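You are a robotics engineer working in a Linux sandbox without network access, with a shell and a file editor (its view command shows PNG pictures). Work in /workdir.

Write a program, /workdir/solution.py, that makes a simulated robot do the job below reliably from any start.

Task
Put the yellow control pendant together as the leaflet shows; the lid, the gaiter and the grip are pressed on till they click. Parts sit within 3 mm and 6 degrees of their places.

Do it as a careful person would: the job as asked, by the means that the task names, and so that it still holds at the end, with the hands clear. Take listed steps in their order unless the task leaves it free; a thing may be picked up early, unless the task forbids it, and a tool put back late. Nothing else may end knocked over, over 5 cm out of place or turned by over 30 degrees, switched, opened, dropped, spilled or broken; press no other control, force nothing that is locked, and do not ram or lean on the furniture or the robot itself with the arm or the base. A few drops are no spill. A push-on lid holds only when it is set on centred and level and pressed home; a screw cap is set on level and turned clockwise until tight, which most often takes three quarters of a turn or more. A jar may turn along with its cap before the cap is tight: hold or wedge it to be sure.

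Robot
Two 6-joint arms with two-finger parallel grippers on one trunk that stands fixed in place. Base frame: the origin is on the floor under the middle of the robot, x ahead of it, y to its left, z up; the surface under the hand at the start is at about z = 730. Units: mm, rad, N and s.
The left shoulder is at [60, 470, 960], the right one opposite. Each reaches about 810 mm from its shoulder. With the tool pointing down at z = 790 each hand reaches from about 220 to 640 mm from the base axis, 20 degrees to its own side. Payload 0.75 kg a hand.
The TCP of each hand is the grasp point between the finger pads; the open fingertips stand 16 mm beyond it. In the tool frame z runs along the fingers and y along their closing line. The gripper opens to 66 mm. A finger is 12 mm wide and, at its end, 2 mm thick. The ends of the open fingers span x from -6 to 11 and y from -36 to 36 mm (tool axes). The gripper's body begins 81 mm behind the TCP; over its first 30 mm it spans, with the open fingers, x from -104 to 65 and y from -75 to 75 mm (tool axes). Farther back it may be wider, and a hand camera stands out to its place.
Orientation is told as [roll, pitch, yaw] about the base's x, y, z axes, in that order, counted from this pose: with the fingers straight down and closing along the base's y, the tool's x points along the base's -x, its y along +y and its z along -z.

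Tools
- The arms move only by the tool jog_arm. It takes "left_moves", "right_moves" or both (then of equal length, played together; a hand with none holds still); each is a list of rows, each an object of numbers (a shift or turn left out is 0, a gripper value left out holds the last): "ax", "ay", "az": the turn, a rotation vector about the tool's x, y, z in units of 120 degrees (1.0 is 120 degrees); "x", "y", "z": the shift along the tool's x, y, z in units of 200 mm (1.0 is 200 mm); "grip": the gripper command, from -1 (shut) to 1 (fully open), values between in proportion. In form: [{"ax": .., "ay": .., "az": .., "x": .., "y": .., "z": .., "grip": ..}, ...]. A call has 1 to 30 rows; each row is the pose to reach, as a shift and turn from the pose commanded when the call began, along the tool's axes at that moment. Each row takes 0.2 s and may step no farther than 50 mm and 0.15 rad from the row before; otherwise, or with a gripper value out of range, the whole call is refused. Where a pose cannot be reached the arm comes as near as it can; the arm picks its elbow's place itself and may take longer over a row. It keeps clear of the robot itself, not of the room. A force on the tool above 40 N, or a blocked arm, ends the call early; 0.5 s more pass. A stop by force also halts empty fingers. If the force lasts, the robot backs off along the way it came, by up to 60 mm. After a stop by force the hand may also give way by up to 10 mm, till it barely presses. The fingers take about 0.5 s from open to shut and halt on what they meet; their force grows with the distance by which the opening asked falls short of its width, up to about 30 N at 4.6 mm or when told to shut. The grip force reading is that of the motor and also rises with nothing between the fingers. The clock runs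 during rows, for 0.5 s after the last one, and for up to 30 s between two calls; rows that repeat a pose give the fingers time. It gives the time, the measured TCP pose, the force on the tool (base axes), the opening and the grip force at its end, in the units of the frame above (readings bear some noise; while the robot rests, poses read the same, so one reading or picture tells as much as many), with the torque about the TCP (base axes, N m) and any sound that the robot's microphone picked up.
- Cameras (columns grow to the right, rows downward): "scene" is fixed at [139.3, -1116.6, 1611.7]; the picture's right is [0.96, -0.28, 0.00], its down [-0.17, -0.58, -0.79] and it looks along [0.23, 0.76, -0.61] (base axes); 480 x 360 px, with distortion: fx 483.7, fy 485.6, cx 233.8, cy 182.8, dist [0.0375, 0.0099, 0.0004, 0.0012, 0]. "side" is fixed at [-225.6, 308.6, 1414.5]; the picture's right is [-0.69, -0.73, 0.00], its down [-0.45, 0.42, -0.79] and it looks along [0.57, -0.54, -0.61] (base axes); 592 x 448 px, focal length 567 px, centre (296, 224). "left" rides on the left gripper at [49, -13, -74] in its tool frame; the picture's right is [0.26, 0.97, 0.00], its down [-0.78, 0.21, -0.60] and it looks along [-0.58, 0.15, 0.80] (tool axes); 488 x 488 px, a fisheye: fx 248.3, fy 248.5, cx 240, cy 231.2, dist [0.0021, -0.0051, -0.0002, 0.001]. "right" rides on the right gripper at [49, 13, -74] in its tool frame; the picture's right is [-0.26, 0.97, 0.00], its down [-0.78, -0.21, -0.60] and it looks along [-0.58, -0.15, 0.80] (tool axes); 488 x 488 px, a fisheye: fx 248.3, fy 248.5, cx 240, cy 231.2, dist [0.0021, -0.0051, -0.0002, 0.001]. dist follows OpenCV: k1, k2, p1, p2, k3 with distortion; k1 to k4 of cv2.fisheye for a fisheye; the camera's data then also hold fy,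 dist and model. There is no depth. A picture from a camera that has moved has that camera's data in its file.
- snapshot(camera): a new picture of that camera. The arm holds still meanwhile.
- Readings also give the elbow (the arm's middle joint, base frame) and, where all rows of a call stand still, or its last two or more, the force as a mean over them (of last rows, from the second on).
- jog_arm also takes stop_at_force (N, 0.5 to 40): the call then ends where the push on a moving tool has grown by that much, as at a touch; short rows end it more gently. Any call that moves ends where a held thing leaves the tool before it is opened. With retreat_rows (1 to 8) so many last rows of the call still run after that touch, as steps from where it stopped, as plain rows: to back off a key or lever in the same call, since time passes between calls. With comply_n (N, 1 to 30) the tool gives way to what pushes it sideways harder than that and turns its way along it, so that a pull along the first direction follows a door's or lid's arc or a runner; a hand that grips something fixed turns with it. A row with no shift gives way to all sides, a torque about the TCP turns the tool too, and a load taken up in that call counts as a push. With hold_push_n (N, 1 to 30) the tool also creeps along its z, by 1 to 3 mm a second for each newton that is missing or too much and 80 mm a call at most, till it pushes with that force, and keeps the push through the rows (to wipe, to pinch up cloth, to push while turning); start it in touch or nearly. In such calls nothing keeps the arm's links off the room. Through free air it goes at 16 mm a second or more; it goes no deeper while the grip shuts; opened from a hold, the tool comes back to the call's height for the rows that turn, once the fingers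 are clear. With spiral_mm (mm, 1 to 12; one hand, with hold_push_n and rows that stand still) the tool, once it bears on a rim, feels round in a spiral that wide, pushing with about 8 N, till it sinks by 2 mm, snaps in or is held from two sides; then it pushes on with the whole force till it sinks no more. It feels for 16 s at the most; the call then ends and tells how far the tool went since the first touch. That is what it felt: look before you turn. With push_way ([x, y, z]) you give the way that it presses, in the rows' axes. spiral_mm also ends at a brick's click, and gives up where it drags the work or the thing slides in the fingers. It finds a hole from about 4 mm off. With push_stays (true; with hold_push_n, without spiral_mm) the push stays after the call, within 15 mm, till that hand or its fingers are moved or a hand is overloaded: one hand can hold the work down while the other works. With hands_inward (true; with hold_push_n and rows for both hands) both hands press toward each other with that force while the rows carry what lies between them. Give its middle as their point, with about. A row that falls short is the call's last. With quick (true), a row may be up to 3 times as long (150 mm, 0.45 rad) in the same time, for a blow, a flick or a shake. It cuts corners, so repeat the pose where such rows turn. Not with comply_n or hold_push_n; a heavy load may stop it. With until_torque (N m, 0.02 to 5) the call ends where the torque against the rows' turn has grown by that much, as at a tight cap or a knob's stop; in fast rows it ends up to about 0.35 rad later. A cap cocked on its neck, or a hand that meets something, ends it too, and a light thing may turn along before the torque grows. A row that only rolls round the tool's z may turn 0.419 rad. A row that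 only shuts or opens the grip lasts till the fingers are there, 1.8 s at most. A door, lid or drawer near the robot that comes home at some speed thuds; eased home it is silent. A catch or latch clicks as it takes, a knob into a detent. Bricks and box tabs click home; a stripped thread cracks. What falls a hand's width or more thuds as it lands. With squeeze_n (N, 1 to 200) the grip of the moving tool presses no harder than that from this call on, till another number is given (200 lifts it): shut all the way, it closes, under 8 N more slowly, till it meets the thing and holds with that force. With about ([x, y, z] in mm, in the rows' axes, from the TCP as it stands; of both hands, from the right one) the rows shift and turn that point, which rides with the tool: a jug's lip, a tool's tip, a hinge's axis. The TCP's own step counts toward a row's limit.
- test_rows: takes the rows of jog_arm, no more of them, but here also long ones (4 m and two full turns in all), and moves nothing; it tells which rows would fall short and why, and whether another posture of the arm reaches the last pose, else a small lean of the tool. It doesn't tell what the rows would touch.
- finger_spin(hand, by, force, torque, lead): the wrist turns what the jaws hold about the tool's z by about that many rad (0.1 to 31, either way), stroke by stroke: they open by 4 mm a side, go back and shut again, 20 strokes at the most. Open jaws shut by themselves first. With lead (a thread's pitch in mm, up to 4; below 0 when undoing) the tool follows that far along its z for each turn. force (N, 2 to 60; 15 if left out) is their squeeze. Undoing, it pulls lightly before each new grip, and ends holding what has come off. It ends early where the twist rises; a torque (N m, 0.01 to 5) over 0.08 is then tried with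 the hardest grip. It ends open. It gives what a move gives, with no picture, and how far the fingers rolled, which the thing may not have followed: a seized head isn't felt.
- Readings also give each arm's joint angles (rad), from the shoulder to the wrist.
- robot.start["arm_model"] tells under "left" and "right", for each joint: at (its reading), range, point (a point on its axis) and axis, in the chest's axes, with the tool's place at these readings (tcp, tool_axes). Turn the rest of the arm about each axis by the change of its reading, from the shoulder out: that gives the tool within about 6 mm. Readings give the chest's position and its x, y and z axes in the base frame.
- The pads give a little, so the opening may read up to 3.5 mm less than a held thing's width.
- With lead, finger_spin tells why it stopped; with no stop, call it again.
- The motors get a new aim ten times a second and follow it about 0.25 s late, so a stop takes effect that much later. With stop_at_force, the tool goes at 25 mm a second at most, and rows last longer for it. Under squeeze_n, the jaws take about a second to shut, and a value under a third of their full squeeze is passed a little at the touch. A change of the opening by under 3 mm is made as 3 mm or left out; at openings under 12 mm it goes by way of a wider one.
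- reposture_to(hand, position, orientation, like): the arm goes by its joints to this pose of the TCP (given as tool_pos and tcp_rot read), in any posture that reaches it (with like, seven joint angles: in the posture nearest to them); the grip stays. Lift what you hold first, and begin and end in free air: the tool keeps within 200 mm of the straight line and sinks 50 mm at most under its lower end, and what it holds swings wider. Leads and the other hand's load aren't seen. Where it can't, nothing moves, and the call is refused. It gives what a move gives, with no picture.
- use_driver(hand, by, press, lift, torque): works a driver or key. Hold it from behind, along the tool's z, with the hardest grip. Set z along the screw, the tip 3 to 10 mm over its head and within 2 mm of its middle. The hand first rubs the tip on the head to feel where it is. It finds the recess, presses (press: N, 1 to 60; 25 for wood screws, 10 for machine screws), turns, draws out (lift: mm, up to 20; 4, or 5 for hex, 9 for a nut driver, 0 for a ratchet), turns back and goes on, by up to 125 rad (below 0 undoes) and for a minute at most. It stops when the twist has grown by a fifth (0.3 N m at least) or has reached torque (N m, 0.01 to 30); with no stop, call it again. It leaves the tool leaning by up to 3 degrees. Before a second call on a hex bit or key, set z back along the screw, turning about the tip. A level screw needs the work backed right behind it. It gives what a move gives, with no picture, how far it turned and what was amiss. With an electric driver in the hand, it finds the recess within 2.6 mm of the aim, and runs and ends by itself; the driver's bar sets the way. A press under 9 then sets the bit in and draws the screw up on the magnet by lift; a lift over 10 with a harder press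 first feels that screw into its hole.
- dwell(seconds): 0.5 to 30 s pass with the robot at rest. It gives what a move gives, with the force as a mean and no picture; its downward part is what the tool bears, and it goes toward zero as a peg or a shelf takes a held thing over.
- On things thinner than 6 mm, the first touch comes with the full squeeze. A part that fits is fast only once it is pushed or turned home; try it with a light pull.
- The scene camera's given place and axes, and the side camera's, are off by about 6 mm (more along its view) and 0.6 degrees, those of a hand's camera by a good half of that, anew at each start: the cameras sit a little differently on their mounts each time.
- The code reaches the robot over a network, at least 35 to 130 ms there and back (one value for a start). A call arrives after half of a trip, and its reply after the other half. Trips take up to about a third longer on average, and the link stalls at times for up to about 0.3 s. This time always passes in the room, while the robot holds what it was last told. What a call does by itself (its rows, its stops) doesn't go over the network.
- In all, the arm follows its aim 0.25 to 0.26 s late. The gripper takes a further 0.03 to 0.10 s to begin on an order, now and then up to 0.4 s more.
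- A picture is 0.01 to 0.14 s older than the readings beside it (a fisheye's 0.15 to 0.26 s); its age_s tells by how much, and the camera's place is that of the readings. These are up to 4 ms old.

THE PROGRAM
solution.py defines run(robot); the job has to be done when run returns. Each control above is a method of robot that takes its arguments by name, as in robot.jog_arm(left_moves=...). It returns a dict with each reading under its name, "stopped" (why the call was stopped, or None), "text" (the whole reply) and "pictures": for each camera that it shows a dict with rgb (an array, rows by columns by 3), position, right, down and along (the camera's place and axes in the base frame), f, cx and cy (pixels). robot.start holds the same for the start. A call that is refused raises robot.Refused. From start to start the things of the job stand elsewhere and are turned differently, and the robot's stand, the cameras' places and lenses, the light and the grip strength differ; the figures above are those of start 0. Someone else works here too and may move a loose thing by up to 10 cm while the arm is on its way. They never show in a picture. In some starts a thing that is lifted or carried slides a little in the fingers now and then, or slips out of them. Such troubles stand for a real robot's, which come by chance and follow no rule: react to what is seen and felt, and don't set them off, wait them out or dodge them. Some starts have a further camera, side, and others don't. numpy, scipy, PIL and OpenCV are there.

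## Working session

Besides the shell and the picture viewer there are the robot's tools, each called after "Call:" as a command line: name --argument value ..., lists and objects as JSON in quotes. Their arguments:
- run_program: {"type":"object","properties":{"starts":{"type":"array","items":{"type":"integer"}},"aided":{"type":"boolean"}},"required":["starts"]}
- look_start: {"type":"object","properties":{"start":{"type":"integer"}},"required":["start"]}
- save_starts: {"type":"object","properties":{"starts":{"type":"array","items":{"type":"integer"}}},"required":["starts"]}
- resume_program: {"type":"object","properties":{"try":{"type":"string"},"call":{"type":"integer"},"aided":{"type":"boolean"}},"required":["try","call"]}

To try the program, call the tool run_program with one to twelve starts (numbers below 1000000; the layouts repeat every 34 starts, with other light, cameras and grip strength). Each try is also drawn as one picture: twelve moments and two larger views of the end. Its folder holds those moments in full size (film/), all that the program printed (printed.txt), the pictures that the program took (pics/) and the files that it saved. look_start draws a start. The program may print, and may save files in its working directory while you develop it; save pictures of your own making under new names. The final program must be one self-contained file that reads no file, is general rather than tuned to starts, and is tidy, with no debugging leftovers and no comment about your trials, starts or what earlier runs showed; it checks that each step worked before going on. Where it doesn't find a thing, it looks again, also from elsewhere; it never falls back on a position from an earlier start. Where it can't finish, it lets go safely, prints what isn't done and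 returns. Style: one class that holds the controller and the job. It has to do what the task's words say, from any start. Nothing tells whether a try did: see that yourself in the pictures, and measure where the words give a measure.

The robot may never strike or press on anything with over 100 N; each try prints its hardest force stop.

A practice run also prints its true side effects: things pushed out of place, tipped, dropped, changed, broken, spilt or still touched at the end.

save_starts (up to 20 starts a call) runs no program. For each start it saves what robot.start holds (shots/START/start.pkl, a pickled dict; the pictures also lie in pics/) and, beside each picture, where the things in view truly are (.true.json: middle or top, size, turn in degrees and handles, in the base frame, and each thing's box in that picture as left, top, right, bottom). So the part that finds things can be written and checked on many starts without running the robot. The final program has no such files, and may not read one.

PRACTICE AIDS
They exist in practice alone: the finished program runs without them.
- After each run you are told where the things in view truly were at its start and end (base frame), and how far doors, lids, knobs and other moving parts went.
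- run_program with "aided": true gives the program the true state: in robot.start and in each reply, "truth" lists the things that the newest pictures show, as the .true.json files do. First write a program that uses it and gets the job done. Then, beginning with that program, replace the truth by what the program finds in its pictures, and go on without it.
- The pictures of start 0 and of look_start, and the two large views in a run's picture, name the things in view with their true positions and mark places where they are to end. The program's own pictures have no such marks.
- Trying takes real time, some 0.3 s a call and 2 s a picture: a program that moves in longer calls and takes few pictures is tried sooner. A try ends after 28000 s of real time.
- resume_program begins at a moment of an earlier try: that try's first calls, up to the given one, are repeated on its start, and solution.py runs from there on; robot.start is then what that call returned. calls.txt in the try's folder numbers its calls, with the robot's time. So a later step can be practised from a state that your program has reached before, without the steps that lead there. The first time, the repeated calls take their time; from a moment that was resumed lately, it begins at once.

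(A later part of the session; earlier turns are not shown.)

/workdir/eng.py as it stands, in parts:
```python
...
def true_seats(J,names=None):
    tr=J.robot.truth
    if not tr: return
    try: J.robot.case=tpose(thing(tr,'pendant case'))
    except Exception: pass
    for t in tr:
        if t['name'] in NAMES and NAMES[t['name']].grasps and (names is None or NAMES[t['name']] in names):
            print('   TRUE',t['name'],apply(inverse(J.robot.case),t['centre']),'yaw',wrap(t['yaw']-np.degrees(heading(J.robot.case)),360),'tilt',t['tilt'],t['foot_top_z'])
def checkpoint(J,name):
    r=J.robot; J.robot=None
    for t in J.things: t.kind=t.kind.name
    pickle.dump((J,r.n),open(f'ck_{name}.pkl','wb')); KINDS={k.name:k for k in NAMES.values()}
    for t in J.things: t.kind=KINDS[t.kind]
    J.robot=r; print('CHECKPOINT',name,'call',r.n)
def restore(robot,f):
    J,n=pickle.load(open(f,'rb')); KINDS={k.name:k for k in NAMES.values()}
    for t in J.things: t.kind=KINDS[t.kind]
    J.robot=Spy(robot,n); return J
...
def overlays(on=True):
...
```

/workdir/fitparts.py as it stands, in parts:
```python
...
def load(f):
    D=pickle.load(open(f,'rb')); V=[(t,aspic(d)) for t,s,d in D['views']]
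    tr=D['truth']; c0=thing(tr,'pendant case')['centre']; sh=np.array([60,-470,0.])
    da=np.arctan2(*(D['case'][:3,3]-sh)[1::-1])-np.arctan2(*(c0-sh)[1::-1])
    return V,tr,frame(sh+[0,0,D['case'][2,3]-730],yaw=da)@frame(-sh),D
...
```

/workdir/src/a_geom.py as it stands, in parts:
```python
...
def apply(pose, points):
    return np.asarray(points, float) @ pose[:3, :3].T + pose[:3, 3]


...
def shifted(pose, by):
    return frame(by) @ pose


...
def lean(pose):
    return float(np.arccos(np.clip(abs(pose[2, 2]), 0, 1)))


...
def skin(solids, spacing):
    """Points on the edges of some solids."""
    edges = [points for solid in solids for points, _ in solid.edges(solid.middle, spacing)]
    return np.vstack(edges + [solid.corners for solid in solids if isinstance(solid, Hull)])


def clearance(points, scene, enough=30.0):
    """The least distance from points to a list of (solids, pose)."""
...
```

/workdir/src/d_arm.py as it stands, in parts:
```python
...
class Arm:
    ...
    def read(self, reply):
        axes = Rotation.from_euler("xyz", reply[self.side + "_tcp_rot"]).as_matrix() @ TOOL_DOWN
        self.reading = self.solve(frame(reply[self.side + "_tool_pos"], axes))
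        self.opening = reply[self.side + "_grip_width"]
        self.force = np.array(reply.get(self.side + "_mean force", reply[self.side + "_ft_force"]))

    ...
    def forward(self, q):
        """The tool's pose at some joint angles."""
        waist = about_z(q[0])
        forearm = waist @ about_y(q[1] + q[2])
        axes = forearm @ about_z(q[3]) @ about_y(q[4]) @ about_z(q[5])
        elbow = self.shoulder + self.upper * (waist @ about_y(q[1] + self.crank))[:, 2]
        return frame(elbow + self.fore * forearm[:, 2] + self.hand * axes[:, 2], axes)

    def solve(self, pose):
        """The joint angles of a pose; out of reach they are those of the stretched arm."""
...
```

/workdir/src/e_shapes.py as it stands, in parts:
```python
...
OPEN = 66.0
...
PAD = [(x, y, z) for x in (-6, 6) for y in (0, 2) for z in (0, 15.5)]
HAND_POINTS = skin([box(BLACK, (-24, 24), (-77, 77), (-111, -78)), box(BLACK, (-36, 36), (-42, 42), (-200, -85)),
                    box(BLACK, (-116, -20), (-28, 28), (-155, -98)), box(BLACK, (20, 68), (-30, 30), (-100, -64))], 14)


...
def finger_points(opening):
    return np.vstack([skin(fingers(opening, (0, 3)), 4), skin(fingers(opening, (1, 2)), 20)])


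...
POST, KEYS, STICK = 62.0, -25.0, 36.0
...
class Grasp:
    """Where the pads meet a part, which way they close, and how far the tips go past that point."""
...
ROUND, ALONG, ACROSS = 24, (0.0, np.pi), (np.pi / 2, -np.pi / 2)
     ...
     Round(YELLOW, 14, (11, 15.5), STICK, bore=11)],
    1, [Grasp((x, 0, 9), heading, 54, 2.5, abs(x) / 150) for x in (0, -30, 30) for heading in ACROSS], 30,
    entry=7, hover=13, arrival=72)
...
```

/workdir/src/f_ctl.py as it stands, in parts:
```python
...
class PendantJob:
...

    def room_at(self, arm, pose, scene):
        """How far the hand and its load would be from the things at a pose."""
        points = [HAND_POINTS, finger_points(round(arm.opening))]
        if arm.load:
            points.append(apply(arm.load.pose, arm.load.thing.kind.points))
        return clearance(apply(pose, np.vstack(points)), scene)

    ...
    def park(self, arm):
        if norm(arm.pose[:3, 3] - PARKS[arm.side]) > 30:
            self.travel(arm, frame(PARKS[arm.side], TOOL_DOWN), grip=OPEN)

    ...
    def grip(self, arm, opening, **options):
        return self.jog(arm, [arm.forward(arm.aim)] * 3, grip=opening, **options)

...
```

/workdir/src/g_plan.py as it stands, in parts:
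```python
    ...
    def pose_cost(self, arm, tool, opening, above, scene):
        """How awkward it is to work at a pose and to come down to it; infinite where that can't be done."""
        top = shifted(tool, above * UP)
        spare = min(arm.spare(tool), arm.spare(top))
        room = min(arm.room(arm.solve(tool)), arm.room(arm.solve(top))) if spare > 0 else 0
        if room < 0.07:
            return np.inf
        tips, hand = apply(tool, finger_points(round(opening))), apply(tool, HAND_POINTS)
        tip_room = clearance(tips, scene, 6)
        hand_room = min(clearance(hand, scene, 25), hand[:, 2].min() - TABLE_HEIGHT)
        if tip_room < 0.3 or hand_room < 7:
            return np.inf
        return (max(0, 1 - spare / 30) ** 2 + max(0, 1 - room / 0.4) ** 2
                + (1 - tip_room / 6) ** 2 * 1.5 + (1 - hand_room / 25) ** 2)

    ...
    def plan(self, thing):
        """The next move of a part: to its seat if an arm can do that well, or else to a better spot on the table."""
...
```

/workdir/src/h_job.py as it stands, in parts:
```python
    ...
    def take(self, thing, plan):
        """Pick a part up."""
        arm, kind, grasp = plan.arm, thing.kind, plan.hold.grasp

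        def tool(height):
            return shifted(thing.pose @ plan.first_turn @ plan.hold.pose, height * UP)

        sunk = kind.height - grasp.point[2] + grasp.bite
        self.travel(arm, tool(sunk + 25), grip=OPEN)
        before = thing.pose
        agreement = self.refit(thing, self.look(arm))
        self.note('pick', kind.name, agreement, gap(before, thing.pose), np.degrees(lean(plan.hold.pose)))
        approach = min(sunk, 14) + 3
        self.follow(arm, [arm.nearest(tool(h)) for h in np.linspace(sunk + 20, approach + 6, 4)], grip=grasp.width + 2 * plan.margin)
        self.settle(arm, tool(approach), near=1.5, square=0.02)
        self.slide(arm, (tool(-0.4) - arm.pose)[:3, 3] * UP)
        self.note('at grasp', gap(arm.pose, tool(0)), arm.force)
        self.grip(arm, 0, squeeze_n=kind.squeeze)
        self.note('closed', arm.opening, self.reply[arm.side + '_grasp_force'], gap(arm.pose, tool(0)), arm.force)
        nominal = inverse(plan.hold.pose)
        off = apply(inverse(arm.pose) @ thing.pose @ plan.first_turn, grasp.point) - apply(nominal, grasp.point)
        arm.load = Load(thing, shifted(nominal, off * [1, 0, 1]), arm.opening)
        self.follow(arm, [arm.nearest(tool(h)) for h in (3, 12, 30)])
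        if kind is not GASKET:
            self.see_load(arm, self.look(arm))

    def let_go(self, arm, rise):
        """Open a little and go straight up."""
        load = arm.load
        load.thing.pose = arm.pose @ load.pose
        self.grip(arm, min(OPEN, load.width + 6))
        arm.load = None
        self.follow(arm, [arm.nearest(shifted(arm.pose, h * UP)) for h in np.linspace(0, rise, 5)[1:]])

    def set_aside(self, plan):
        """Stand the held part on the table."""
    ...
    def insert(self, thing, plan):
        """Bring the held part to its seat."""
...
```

View /workdir/start0/pics/000_side.png

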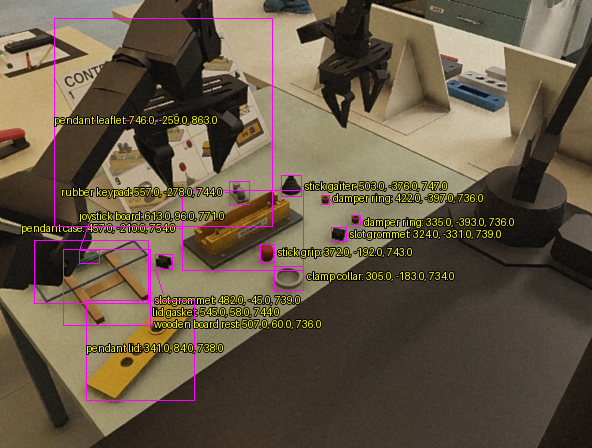

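```bash
cd /workdir; cat runs/015_start28/printed.txt | tail -150; ls v | head -50; cat dv.py
```

```text
   TRUE slot grommet [-90.   0.  35.] yaw -1.0 tilt 0 [756.0, 774.0]
   TRUE slot grommet [90.  0. 35.] yaw -180.0 tilt 0 [756.0, 774.0]
CHECKPOINT 1 call 68
PLAN damper ring right -0.14165978073891958 Grasp(point=(0, 0, 7.5), heading=0, width=16, bite=3.5, cost=0.0, seats=True) 10.000000000000012 None
[113.2] travel right [ 276.95 -543.23  781.67] 1 25.8
  fit#15 [117.2] pick damper ring 0.946 [-3.12  1.03 -0.    0.    0.   -0.  ] 10.0
[125.6] at grasp [ 0.57 -0.24 -1.52  0.    0.   -0.01] [-0.6  0.1  1.8]
[128.0] closed 14.0 5.9 [ 1.96 -1.08 -1.48  0.    0.01 -0.  ] [-1.07  0.22  0.88]
  fit#16 [129.3] load 0.823 [-0.31 -1.23 -0.18 -6.8  -4.18  3.43]
[129.3] travel right [ 372.05 -149.86  801.34] 2 26.1
  fit#17 [142.9] load 0.775 [ 0.06  0.07 -0.21  4.69  0.24 -0.13]
  fit#18 [142.9] work 0.725 [-0.34 -0.68  0.15  2.78 -0.    0.99]
[142.9] hover [ 0.71 -1.1  31.69  0.18  0.4   1.38]
[145.5]     [ 0.47 -0.44 30.46 -1.82  2.36  1.05]
[147.9]     [-0.62 -0.12 29.57 -2.64  0.46  0.93]
[150.2]     [ 0.44  1.23 32.61  0.34 -2.53  1.37]
[152.6]     [-0.28  0.38 30.71  2.33 -2.44  2.77]
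[153.7] down 27.5 [-0.1   0.66 27.29  0.4  -2.42  4.49] [ 0.7 -0.1  1.4] None 14.0
[154.6] down 21.5 [-0.52 -0.09 21.98  0.57 -4.25  6.63] [ 0.9 -0.1  1.9] None 13.8
   WIDTH 91 right 13.8 -> 14.5 13.9 t 155.8
[155.8] down 17.0 [-0.26  0.22 16.34  0.67 -4.11  6.74] [0.6 0.6 2.2] None 14.5
[156.7] down 12.5 [-0.4  -0.15 13.52  2.58 -2.05  7.12] [ 1.4 -0.4  1.1] None 14.7
  fit#19 [156.7] load 0.688 [ 0.08  0.13  0.09  3.05  0.48 -0.25]
[156.7] end [-0.26 -0.23 13.61  3.05 -5.11  6.87]
  fit#20 [161.1] work 0.736 [-0.01 -0.46  0.47 -1.03 -0.41 -0.89]
  fit#21 [161.1] placed 0.656 [-0.12 -0.18  0.06  0.   -0.    0.  ]
   TRUE damper ring [-62.   0.  22.] yaw 117.0 tilt 0 [746.0, 758.0]
   TRUE damper ring [224.   8.   6.] yaw -97.0 tilt 0 [730.0, 742.0]
CHECKPOINT 2 call 97
PLAN damper ring right -0.2336950984760489 Grasp(point=(0, 0, 7.5), heading=0, width=16, bite=3.5, cost=0.0, seats=True) 0.0 None
[161.1] travel right [ 383.3  -435.43  782.2 ] 1 29.7
  fit#22 [168.6] pick damper ring 0.953 [-1.99 -0.71 -0.01 -0.    0.   -0.  ] 0
   WIDTH 101 right 41.9 -> 32.9 0.1 t 171.3
[177.2] at grasp [-0.63  0.02 -0.81 -0.    0.01  0.  ] [-1.8  0.2  1. ]
[179.7] closed 13.8 5.8 [ 0.19 -0.2  -1.4  -0.    0.01 -0.  ] [-1.16 -0.28  0.79]
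  fit#23 [181.1] load 0.768 [ -0.18  -0.24  -0.25 -23.83  -1.76   0.26]
[181.1] travel right [ 377.98 -274.    802.34] 2 26.6
  fit#24 [186.9] load 0.71 [-0.01 -0.2   0.02 19.84 -0.57  0.03]
  fit#25 [186.9] work 0.747 [-0.19  0.31  0.09 -3.96  0.46 -0.46]
[186.9] hover [-0.92 -0.53 30.58  5.52 16.77  2.66]
[189.5]     [ 0.39 -0.15 31.33  4.6  -1.31  0.69]
[190.5] down 27.5 [ 0.17  0.37 27.41  4.7  -1.26  0.77] [-1.6  1.   1.4] None 13.8
[191.4] down 21.5 [ 0.19 -0.22 24.1   4.31 -3.16  0.86] [-0.6 -2.5  7.5] None 13.8
   WIDTH 115 right 13.8 -> 14.5 7.7 t 197.6
[197.6] wiggle 2 [ -0.07  -0.12  19.66   3.13  -0.67 -10.03] [-0.4  0.9  1.2] 14.5
[198.6] down 17.0 [ 0.16  0.09 17.76  2.72 -2.58 -8.98] [ 0.4 -0.6  1.4] None 14.5
[199.5] down 12.5 [ 0.23 -0.   12.83  2.78 -2.53 -7.89] [ 1.1 -0.9  2. ] None 14.5
  fit#26 [199.5] load 0.443 [ 0.04  0.   -0.14 -5.78  0.27  0.03]
[199.5] end [ 0.24  0.03 12.69  0.95 -8.02 -7.87]
  fit#27 [204.1] work 0.652 [-0.07  0.35 -0.09 -2.08  2.14 -0.  ]
  fit#28 [204.1] placed 0.689 [ 0.02 -0.23 -0.42  0.   -0.    0.  ]
   TRUE damper ring [-62.   0.  22.] yaw 117.0 tilt 0 [746.0, 758.0]
   TRUE damper ring [62.  0. 22.] yaw -127.0 tilt 0 [746.0, 758.0]
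CHECKPOINT 3 call 122
PLAN joystick board right 0.04420227609225706 Grasp(point=(36.0, 0, 10), heading=3.141592653589793, width=22, bite=4, cost=0.0, seats=True) 10.000000000000012 None
[204.1] travel right [332.41  42.34 856.98] 1 24.4
  fit#29 [212.7] pick joystick board 0.83 [ 0.15  1.54  0.91 -0.   -0.01  0.  ] 10.0
   WIDTH 127 right 43.7 -> 37.5 0.0 t 215.5
[219.2] at grasp [ 1.67  0.69 -1.57 -0.    0.01  0.01] [1.7 0.1 0.1]
[220.6] closed 20.9 33.1 [ 1.84  0.71 -2.43 -0.    0.    0.01] [0.36 1.44 5.77]
  fit#30 [222.0] load 0.843 [ 0.74  0.83 -0.03  9.92  6.11 -9.09]
[222.0] travel right [ 380.83 -246.7   806.51] 2 23.9
  fit#31 [233.2] load 0.834 [ 0.18 -0.09 -0.01 -6.78  0.76  2.82]
  fit#32 [233.2] work 0.758 [-0.07 -0.1   0.21 -5.07 -0.62  0.11]
[233.2] hover [ 1.    0.22 22.77  4.28  0.5   3.69]
[235.9]     [ 0.44  0.05 22.31  5.35 -1.46  3.53]
[236.8] down 15.5 [ 0.49  0.05 16.19  5.44 -1.42  1.66] [1.  0.6 0.3] None 20.9
[237.8] down 9.5 [ 0.37  0.19 10.01  6.6  -3.34 -0.39] [-0.4  0.2  0.3] None 20.9
[238.8] down 5 [ 0.3   0.05  4.01  4.63 -1.37  0.1 ] [-0.4  0.   0.4] None 20.9
[239.7] down -1.5 [ 0.16  0.18  0.57  6.66 -3.28  1.81] [ 0.6 -1.1  5.4] None 20.9
  fit#33 [239.7] load 0.521 [ 0.04 -0.14 -0.09 -2.88 -2.62 -0.52]
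[239.7] end [ 0.02  0.14  0.48  4.07 -0.37  1.31]
  fit#34 [245.0] work 0.782 [-0.26  0.05  0.31 -3.66 -2.07 -0.65]
  fit#35 [245.0] placed 0.759 [-0.06 -0.02  0.01 -0.01 -0.    0.  ]
   TRUE joystick board [ 0.  0. 65.] yaw 0.0 tilt 0 [758.0, 833.0]
CHECKPOINT 4 call 147
PLAN keypad right -0.38 Grasp(point=(12, 0, 21), heading=1.5707963267948966, width=16, bite=5, cost=0.0, seats=True) 0.0 None
[245.0] travel right [ 444.25 -381.29  797.9 ] 4 30.0
  fit#36 [251.4] pick keypad 0.559 [-1.02 -2.11 -0.03 -0.   -0.   -0.  ] 0
[262.2] at grasp [ 0.22  0.62  0.54  0.    0.   -0.  ] [ 0.  -0.1  0.4]
[264.2] closed 14.5 16.1 [ 0.4   0.88  0.34  0.    0.   -0.  ] [0.06 0.03 1.92]
  fit#37 [265.5] load 0.533 [  0.7   -0.01  -0.94   1.91 -34.34   4.63]
[265.5] travel right [ 376.27 -201.39  817.33] 4 21.0
  fit#38 [278.0] load 0.389 [  0.43  -0.03  -0.21  -1.87 -16.69  -5.35]
  fit#39 [278.0] work 0.668 [-0.04 -0.24  0.22 -1.54 -0.45  1.39]
[278.0] hover [ -0.9   -0.9    6.37 -13.81   4.16  -7.46]
[280.6]     [-0.07  0.43  6.7  -5.94  1.27 -2.51]
[281.6] down 5 [ 0.12  0.54  4.89 -5.92  1.28 -2.48] [ 0.2 -0.7  1.4] None 14.5
[282.6] down -1 [ 0.62  0.85  0.74 -2.76 -2.58 -2.51] [ 0.8 -0.6  4.8] None 14.5
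[283.5] down -1.5 [ 1.    0.76  0.25 -2.66 -4.55 -3.58] [-0.7 -2.7  9.3] None 14.5
  fit#40 [283.5] load 0.715 [-1.3   0.06  1.03  0.43 47.15 -2.8 ]
[283.5] end [ 1.07  2.05  1.28 44.49 -5.48 -6.38]
  fit#41 [289.1] work 0.684 [-0.38  0.07  0.07 -0.6  -0.1   0.37]
  fit#42 [289.1] placed 0.776 [-1.42  0.38  5.33 -0.03  0.01  0.  ]
   TRUE rubber keypad [-26.   1.  44.] yaw 0.0 tilt 0 [760.0, 788.0]
CHECKPOINT 5 call 172
PLAN gasket right 1.2533283620222584 Grasp(point=(70, 0, 2.5), heading=1.5707963267948966, width=54, bite=2, cost=0.23333333333333334, seats=True) 10.000000000000012 None
[289.1] travel right [453.49 -29.16 785.15] 1 24.8
  fit#43 [292.9] pick gasket 0.94 [-1.21 -1.21  0.64 -0.   -0.    0.01] 10.0
[303.6] at grasp [ 0.28  0.7  -0.72  0.    0.    0.  ] [-2.4 -2.7  1.1]
[307.6] closed 26.0 8.6 [-0.84  0.36 -1.61  0.01 -0.    0.  ] [-0.89 -1.03  1.19]
[308.9] travel right [ 376.9  -138.4   858.07] 2 24.6
   WIDTH 185 right 26.0 -> 52.4 13.4 t 317.9
   WIDTH 186 right 52.4 -> 53.4 12.5 t 320.3
  fit#44 [327.4] load 0.916 [ -1.07  -0.19  -2.19   4.27 -12.33   0.2 ]
  fit#45 [327.4] work 0.557 [-0.52 -0.44 -0.07 -0.92 -0.83 -0.19]
[327.4] hover [ 0.73 -2.89  5.54 14.39 -0.62 -0.66]
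[330.1]     [ 1.07 -0.05  8.23  3.41 -0.95  4.13]
[332.4]     [-0.34 -0.    7.58  5.45 -0.86  4.18]
[333.4] down 5 [-0.75 -0.03  5.61  3.51 -0.87  4.2 ] [0.9 0.  1. ] None 53.4
[334.9] down -1 [-0.29  0.49  4.2   3.71 -4.73  3.01] [-1.9 -3.4 10.3] None 53.4
[341.0] wiggle 2 [ 0.3   0.97  1.29  3.62 -2.77  4.65] [ 0.4 -0.4  7.6] 53.4
[342.0] down -1.5 [ 0.35  1.11  0.75  5.69 -4.65  5.08] [-1.  -0.7 12.1] None 53.4
  fit#46 [342.0] load 0.809 [ 0.74  0.04  1.15 -1.23 14.92 -4.55]
[342.0] end [ 0.31  1.85  1.9  -9.24 -5.76  0.52]
   STOP 199 stopped in row 5 (right hand): the held thing left the tool; the commanded pose is now the measured one
   WIDTH 199 right 53.4 -> 38.6 0.0 t 346.4
  fit#47 [347.7] work 0.743 [-0.43 -0.33  0.09 -1.3   0.07  1.5 ]
  fit#48 [347.7] placed 0.937 [-3.74  0.01 -0.16  0.02  0.    0.  ]
   TRUE lid gasket [-4.  0. 48.] yaw -180.0 tilt 1 [774.0, 782.0]
CHECKPOINT 6 call 201
PLAN lid right 0.5639606150732475 Grasp(point=(0, 0, 9), heading=-1.5707963267948966, width=54, bite=2.5, cost=0.0, seats=True) 0.0 None
[347.7] travel right [235.31  17.76 786.  ] 1 30.0
  fit#49 [351.1] pick lid 0.774 [ 1.08 -0.65  0.09 -0.    0.   -0.01] 0
[360.3] at grasp [10.95  4.86 46.33 -0.01  0.03  0.01] [ 0.2 -1.5  2.1]
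[361.9] closed 0 25.4 [11.5   2.84 44.83 -0.01  0.03  0.01] [ 0.09 -0.36  0.95]
  fit#50 [363.2] load 0.265 [-0.37  1.05  0.49 14.89  0.14  0.57]
[363.2] travel right [ 376.28 -197.97  909.32] 2 30.0
  fit#51 [375.1] load 0.0733 [-0.25  1.29 -0.23  8.59 10.15 58.86]
  fit#52 [375.1] work 0.372 [-1.48 -0.48  0.49  0.54 -0.84 -1.1 ]
[375.1] hover [ 1.7  -0.54 12.63 11.21 -8.05 59.68]
[377.8]     [-0.03  0.04 12.19  2.28 -0.77 12.44]
[380.2]     [-0.05  0.49 12.4   1.47 -0.7   4.42]
[381.1] down 8 [ 0.37  0.43  8.27  3.44 -2.72  4.58] [ 0.3 -0.4  0.4] None 0
[382.1] down 2 [-0.16  0.42  2.17  1.56 -2.58  4.72] [0.6 0.1 1.6] None 0
[383.0] down -1.5 [-0.17  0.13 -1.34  1.59 -2.55  4.81] [0.5 0.5 0.3] None 0
[384.6] press 5 [-1.61 -1.09 -4.54] [-4.86  5.12  0.1 ] [0.4 0.  0.8] 0
[386.1] press 10 [-4.62 -3.7  -9.74] [-18.38  19.56   0.71] [0.5 0.2 0.5] 0
[387.7] press 15 [ -6.43  -5.21 -13.99] [-25.22  24.78   0.95] [0.5 0.6 0.2] 0
[389.3] press 20 [-10.24  -8.32 -19.61] [-40.63  41.32   0.99] [-1.2 -1.4  0.8] 0
[390.8] press 25 [-11.04  -9.43 -21.63] [-43.57  43.42   1.13] [ 0.4 -0.4  1.4] 0
[392.4] press 30 [-13.56 -11.43 -27.22] [-55.06  55.9    0.08] [-0.5 -0.4  0. ] 0
[393.7] eased [ -4.63  -4.32 -13.21] [ 0.5 -0.4 -1.5]
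[393.7] pressed [ -6.54  -5.93 -14.14 -24.53  24.33   7.02]
  fit#53 [393.7] load 0.0371 [ -1.35  -0.35  -0.15  -3.25  15.12 -10.69]
[393.7] end [ -6.89  -4.58 -14.32  -9.52  27.32  -3.9 ]
  fit#54 [398.1] work 0.191 [ 0.35  0.04 -0.49 -1.93 -0.97 -3.12]
  fit#55 [398.1] placed 0.337 [ 1.91  3.98 -0.56 -0.01 -0.02  0.01]
   TRUE pendant lid [-226. -143.    8.] yaw -12.0 tilt 0 [730.0, 746.0]
CHECKPOINT 7 call 239
a.png
b.png
c.png
d.png
e.png
import numpy as np, cv2, json, glob, pickle
from scipy.spatial.transform import Rotation as Rot
def loadpic(f):
    f=f[:-4] if f.endswith('.png') else f
    d=json.load(open(f+'.json')); d['rgb']=cv2.imread(f+'.png')[:,:,::-1].copy(); return d
def camR(p): return np.array([p['right'],p['down'],p['along']],float).T
def projc(p,X):
    X=np.asarray(X,float)
    fx=p['f'];fy=p.get('fy',fx)
    if p.get('model')=='fisheye':
        r=np.hypot(X[...,0],X[...,1])+1e-12; th=np.arctan2(r,X[...,2]); k=p['dist']; t2=th*th
        s=th*(1+t2*(k[0]+t2*(k[1]+t2*(k[2]+t2*k[3]))))/r
        return np.stack([fx*s*X[...,0]+p['cx'],fy*s*X[...,1]+p['cy']],-1)
    x=X[...,0]/X[...,2];y=X[...,1]/X[...,2]
    if 'dist' in p:
        k1,k2,p1,p2,k3=p['dist']; r2=x*x+y*y; s=1+r2*(k1+r2*(k2+r2*k3))
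        x,y=x*s+2*p1*x*y+p2*(r2+2*x*x),y*s+p1*(r2+2*y*y)+2*p2*x*y
    return np.stack([fx*x+p['cx'],fy*y+p['cy']],-1)
def proj(p,X): return projc(p,(np.asarray(X,float)-np.array(p['position']))@camR(p))
def plane(p,o,u,v,nu,nv,s):
    a,b=np.meshgrid((np.arange(nu)-nu/2)*s,(np.arange(nv)-nv/2)*s)
    X=np.array(o)+a[...,None]*np.array(u)+b[...,None]*np.array(v)
    q=proj(p,X).astype(np.float32)
    return cv2.remap(p['rgb'],q[...,0],q[...,1],cv2.INTER_CUBIC)
def save(f,im): cv2.imwrite(f,np.ascontiguousarray(im[:,:,::-1]) if im.ndim==3 else im)
def tile(ims,n):
    h=max(i.shape[0] for i in ims); w=max(i.shape[1] for i in ims)
    out=np.zeros((h*((len(ims)+n-1)//n),w*n,3),np.uint8)
    for k,i in enumerate(ims):
        if i.ndim==2: i=np.dstack([i]*3)
        out[k//n*h:k//n*h+i.shape[0],k%n*w:k%n*w+i.shape[1]]=i
    return out
def up(im,s): return cv2.resize(im,None,fx=s,fy=s,interpolation=cv2.INTER_CUBIC)
def pinhole(p,dirc,upc,f,w,h):
    z=np.array(dirc,float); z/=np.linalg.norm(z); x=np.cross(z,upc); x/=np.linalg.norm(x); y=np.cross(z,x)
    a,b=np.meshgrid((np.arange(w)-w/2)/f,(np.arange(h)-h/2)/f)
    q=projc(p,z+a[...,None]*x+b[...,None]*y).astype(np.float32)
    return cv2.remap(p['rgb'],q[...,0],q[...,1],cv2.INTER_CUBIC)
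```

```bash
cd /workdir; cat t10.py; python - <<'E'
import re
p='src/e_shapes.py'; s=open(p).read()
s=s.replace('''HAND_POINTS = skin([box(BLACK, (-24, 24), (-77, 77), (-111, -78)), box(BLACK, (-36, 36), (-42, 42), (-200, -85)),
                    box(BLACK, (-116, -20), (-28, 28), (-155, -98)), box(BLACK, (20, 68), (-30, 30), (-100, -64))], 14)
''','''HAND_POINTS = skin([box(BLACK, (-19, 14), (-75, 75), (-111, -74)), box(BLACK, (-30, 30), (-38, 38), (-200, -100)),
                    box(BLACK, (-105, -20), (-23, 23), (-155, -99)), box(BLACK, (20, 64), (-26, 26), (-100, -68))], 10)
STAND_FRONT, STAND_TOP = 177.0, 836.5
''')
s=s.replace('''1, [Grasp((x, 0, 9), heading, 54, 2.5, abs(x) / 150) for x in (0, -30, 30) for heading in ACROSS], 30,''',
'''1, [*(Grasp((x, 0, 9), heading, 54, 2.5, abs(x) / 100) for x in (0, -30, 30) for heading in ACROSS),
        *(Grasp((x, 0, 9), heading, 54, 2.5, 0.7, False) for x in (-60, 60) for heading in ACROSS),
        *(Grasp((STICK, 0, 13.5), k * np.pi / 4, 28, 2, 1.0, False) for k in range(8))], 30,''')
open(p,'w').write(s)
p='src/f_ctl.py'; s=open(p).read()
s=s.replace('''    def room_at(self, arm, pose, scene):''','''    def stand_room(self, arm, pose, opening):
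        """How far the hand would keep from the robot's own stand, which the arm judges by its readings."""
        q, points = arm.solve(pose), np.vstack([HAND_POINTS, finger_points(round(opening))])
        points = np.vstack([apply(pose, points), apply(arm.forward(q - arm.offsets + arm.sag(q)), points)])
        return np.maximum(points[:, 0] - STAND_FRONT, points[:, 2] - STAND_TOP).min()

    def room_at(self, arm, pose, scene):''')
s=s.replace('''        return clearance(apply(pose, np.vstack(points)), scene)''','''        return min(clearance(apply(pose, np.vstack(points)), scene), self.stand_room(arm, pose, arm.opening) + 14)''')
open(p,'w').write(s)
p='src/g_plan.py'; s=open(p).read()
s=s.replace('''        if tip_room < 0.3 or hand_room < 7:
            return np.inf
        return (max(0, 1 - spare / 30) ** 2''','''        stand_room = self.stand_room(arm, tool, opening)
        if tip_room < 0.3 or hand_room < 9 or stand_room < 5:
            return np.inf
        return (max(0, 1 - stand_room / 20) ** 2 + max(0, 1 - spare / 30) ** 2''')
open(p,'w').write(s)
p='src/h_job.py'; s=open(p).read()
s=s.replace("self.grip(arm, min(OPEN, load.width + 6))","self.grip(arm, min(OPEN, max(load.width, arm.opening) + 7))")
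s=s.replace("shifted(nominal, off * [1, 0, 1]), arm.opening)","shifted(nominal, off * [1, 0, 1]), grasp.width)")
open(p,'w').write(s)
E
python - <<'E'
import sys; sys.path.insert(0,'/workdir')
from eng import *
out=pickle.load(open('/workdir/runs/017_start28/limits.pkl','rb'))
P=np.vstack([HAND_POINTS,finger_points(66)])
print(np.array([np.maximum(apply(T,P)[:,0]-177,apply(T,P)[:,2]-836.5).min() for T,w in out if 'body' in w]))
E
```

```text
from eng import *
D=pickle.load(open('runs/017_start28/limits.pkl','rb'))
def dist(P,x0,z1): 
    dx=P[:,0]-x0; dz=P[:,2]-z1
    return np.where((dx>0)&(dz>0),np.hypot(dx,dz),np.maximum(dx,dz)).min()
def boxes(p):
    return [box(BLACK,(-p[0],p[1]),(-p[2],p[2]),(-111,-p[3])),box(BLACK,(-p[4],-20),(-p[5],p[5]),(-155,-p[6])),box(BLACK,(20,p[7]),(-p[8],p[8]),(-100,-p[9]))]
def ev(p,x0,z1):
    P=np.vstack([skin(boxes(p),3),skin(fingers(66),3)])
    return np.array([dist(apply(T,P),x0,z1) for T,w in D])
p0=np.array([24,24,77,78,116,28,98,68,30,64.])
best=min((ev(p0,x0,z1).std(),x0,z1) for x0 in (150,160,170) for z1 in range(800,870,5)); print(best)
r=least_squares(lambda v:np.r_[ev(v[:10],v[10],v[11])-v[12],(v[:10]-p0)/15,(v[12]-10)/5],np.r_[p0,best[1:],10],diff_step=1e-2,loss='soft_l1'); print(r.x)
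e=ev(r.x[:10],*r.x[10:12])-r.x[12]; e0=ev(p0,*r.x[10:12])-r.x[12]
for (T,w),a,b in zip(D,e,e0): print(T[:3,3],T[:3,0],T[:3,2],'%.1f %.1f'%(a,b))
[-1.    0.29 -0.56 -1.    2.55 -0.64  0.15 -0.46 -0.19  1.14  0.   -0.4  -1.61 -2.   -0.4   0.   -0.4  -3.47  4.87  2.92  0.67  7.14 -5.63  0.77 -9.57 -1.57  0.   -0.4  -1.61  0.   -0.4   0.   -0.4
 -0.64  0.15 -0.46 -1.15 -5.69 -0.19  1.14]
```

```bash
cd /workdir; cat > solution.py <<'E'
import sys; sys.path.insert(0,'/workdir')
from eng import *
def run(robot):
    J=restore(robot,'/workdir/runs/015_start28/ck_5.pkl'); J.phase=0; overlays()
    for k,p in enumerate(J.parts):
        while not p.placed:
            pl=J.plan(p); print('PLAN',p.kind.name,pl.arm.side,pl.cost,pl.hold.grasp,np.degrees(lean(pl.hold.pose)),None if pl.spot is None else pl.spot[:3,3])
            for a in J.arms:
                if a is not pl.arm: J.park(a)
            J.take(p,pl)
            if pl.spot is None: J.insert(p,pl); true_seats(J,[p.kind]); checkpoint(J,k)
            else: J.set_aside(pl)
    J.park(J.right)
E
```

```text
(no output)
```

Call:
resume_program --try "015_start28" --call 172 --aided true

```text
start 28: the program ran to its end; ended at 665 s after 182 calls; force stops 1, the hardest at 40 N; side effects: none; picture: runs/018_start28/film.png
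truly, at the start (base frame, mm): pendant case middle [370.0, -210.0, 754.0], turned -90.0 degrees; slot grommet middle [289.0, -158.0, 739.0], turned 173.0 degrees; damper ring middle [271.0, -541.0, 736.0], turned -173.0 degrees; slot grommet middle [286.0, -211.0, 739.0], turned 93.0 degrees; damper ring middle [378.0, -434.0, 736.0], turned 173.0 degrees; joystick board middle [338.0, 10.0, 779.0], turned 106.0 degrees; rubber keypad middle [449.0, -390.0, 744.0], turned 128.0 degrees; lid gasket middle [437.0, 47.0, 744.0], turned -83.0 degrees; clamp collar middle [215.0, -227.0, 734.0], turned -44.0 degrees; pendant lid middle [227.0, 16.0, 738.0], turned -102.0 degrees; stick gaiter middle [288.0, -403.0, 747.0], turned -95.0 degrees; stick grip middle [288.0, -275.0, 743.0], turned -69.0 degrees; wooden board rest middle [399.0, 42.0, 736.0], turned -83.0 degrees; pendant leaflet middle [633.0, -165.0, 863.0], turned -84.0 degrees
truly, at the end (base frame, mm): pendant case middle [370.0, -210.0, 754.0], turned -90.0 degrees; damper ring middle [370.0, -148.0, 752.0], turned 28.0 degrees; slot grommet middle [370.0, -300.0, 765.0], turned 90.0 degrees; damper ring middle [370.0, -272.0, 752.0], turned 143.0 degrees; joystick board middle [370.0, -210.0, 795.0], turned -90.0 degrees; rubber keypad middle [370.0, -185.0, 774.0], turned -90.0 degrees; lid gasket middle [370.0, -210.0, 776.0], turned 90.0 degrees; clamp collar middle [370.0, -246.0, 788.0], turned 83.0 degrees; pendant lid middle [370.0, -210.0, 779.0], turned -90.0 degrees; stick gaiter middle [276.0, -348.0, 743.0], turned 134.0 degrees; stick grip middle [370.0, -245.0, 832.0], turned 45.0 degrees; wooden board rest middle [398.0, 41.0, 736.0], turned -83.0 degrees; pendant leaflet middle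 [633.0, -165.0, 863.0], turned -84.0 degrees
95  1.52 -0.13] [0.  0.  1.3] None 49.7
[591.1] down -1.5 [ 0.09  0.28 -1.84 -5.9   1.57 -0.09] [0.3 0.  1.3] None 49.7
  fit#27 [591.1] load 0.421 [-0.19  0.03 -0.01 -2.44  2.46  1.38]
[591.1] end [-0.06  0.16 -1.84 -9.36  1.63  1.3 ]
  fit#28 [595.3] work 0.591 [-0.55  0.48  0.9  -2.56 -4.28 -4.13]
  fit#29 [595.3] placed 0.705 [-0.01 -0.34 -2.03 -0.02  0.02  0.  ]
   TRUE clamp collar [36.  0. 58.] yaw 173.0 tilt 0 [783.0, 792.0]
CHECKPOINT 9 call 317
PLAN grip right -0.25310204275414405 Grasp(point=(0, 0, 14), heading=0, width=25, bite=6, cost=0.0, seats=True) 0.0 None
[595.3] travel right [ 293.76 -273.97  797.5 ] 2 30.0
  fit#30 [601.9] pick grip 0.955 [ 1.05  0.74 -0.01  0.    0.   -0.  ] 0
[613.0] at grasp [ 0.38  0.43 -0.38  0.   -0.01  0.01] [-0.1  0.7  0.5]
[614.8] closed 22.3 18.2 [ 0.55 -1.   -0.88  0.   -0.01 -0.  ] [ 0.04 -0.22  2.3 ]
  fit#31 [616.1] load 0.926 [ -0.17  -1.68  -0.44 -53.41  -3.92   0.44]
[616.1] travel right [ 373.78 -247.77  866.06] 2 30.0
   WIDTH 329 right 22.3 -> 23.2 21.2 t 621.4
   WIDTH 330 right 23.2 -> 24.2 20.9 t 622.4
  fit#32 [634.2] load 0.934 [ 0.08  0.87  0.45 40.59  5.7  -0.64]
  fit#33 [634.2] work 0.599 [-0.2   0.34  1.29 -0.76  1.81  1.15]
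[634.2] hover [  1.09   0.19  18.     4.42 -42.77  -0.76]
[637.0]     [-0.44 -1.18 18.04 -0.07 -8.1  -1.11]
[639.4]     [  0.71  -0.03  18.45   1.98 -10.06  -1.12]
[641.7]     [  0.41   0.37  19.75   1.98 -10.06  -1.16]
[644.1]     [ -0.3    0.89  18.65   2.05 -10.04  -1.12]
[645.0] down 16 [ -0.31   0.49  15.94   2.07 -10.01  -1.05] [ 0.9 -0.3  0.7] None 24.2
[646.0] down 10.0 [-0.33  0.91 11.32  2.16 -9.96 -0.94] [0.7 0.  0.8] None 24.2
[647.0] down 5.5 [-0.05  1.15  4.99  3.24 -9.87 -0.78] [0.7 0.9 0.9] None 24.2
[647.9] down -1.5 [  0.14   1.66   0.91   7.46 -14.69  -0.61] [-0.3 -0.3  7.1] None 24.2
[649.5] press 5 [ 0.1 -0.  -0.2] [-0. -0. -0.] [-0.3 -0.5 12.1] 24.2
   SOUND 346 heard: snap
[651.0] press 10 [-0.1  -0.3  -1.32] [-2.06 -1.94 -0.04] [ 0.2  1.  16.6] 24.2
[652.4] eased [-0.1  -0.2  -1.32] [-1.   1.   8.2]
[652.4] pressed [ -0.     1.42  -0.42   5.43 -12.74  -0.61]
  fit#34 [652.4] load 0.935 [ -0.08  -0.25  -0.09 -10.6    2.52  -0.16]
[652.4] end [-0.26  1.5  -0.51  8.05 -2.16 -0.7 ]
  fit#35 [657.4] work 0.627 [-0.27  0.15  1.05 -3.42 -9.35  4.8 ]
  fit#36 [657.4] placed 0.945 [-0.22  0.07  0.88 -0.02  0.02 -0.  ]
   TRUE stick grip [ 35.   0. 102.] yaw 135.0 tilt 0 [819.0, 846.0]
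CHECKPOINT 10 call 352
[657.4] travel right [ 330. -330.  950.] 1 30.0
```

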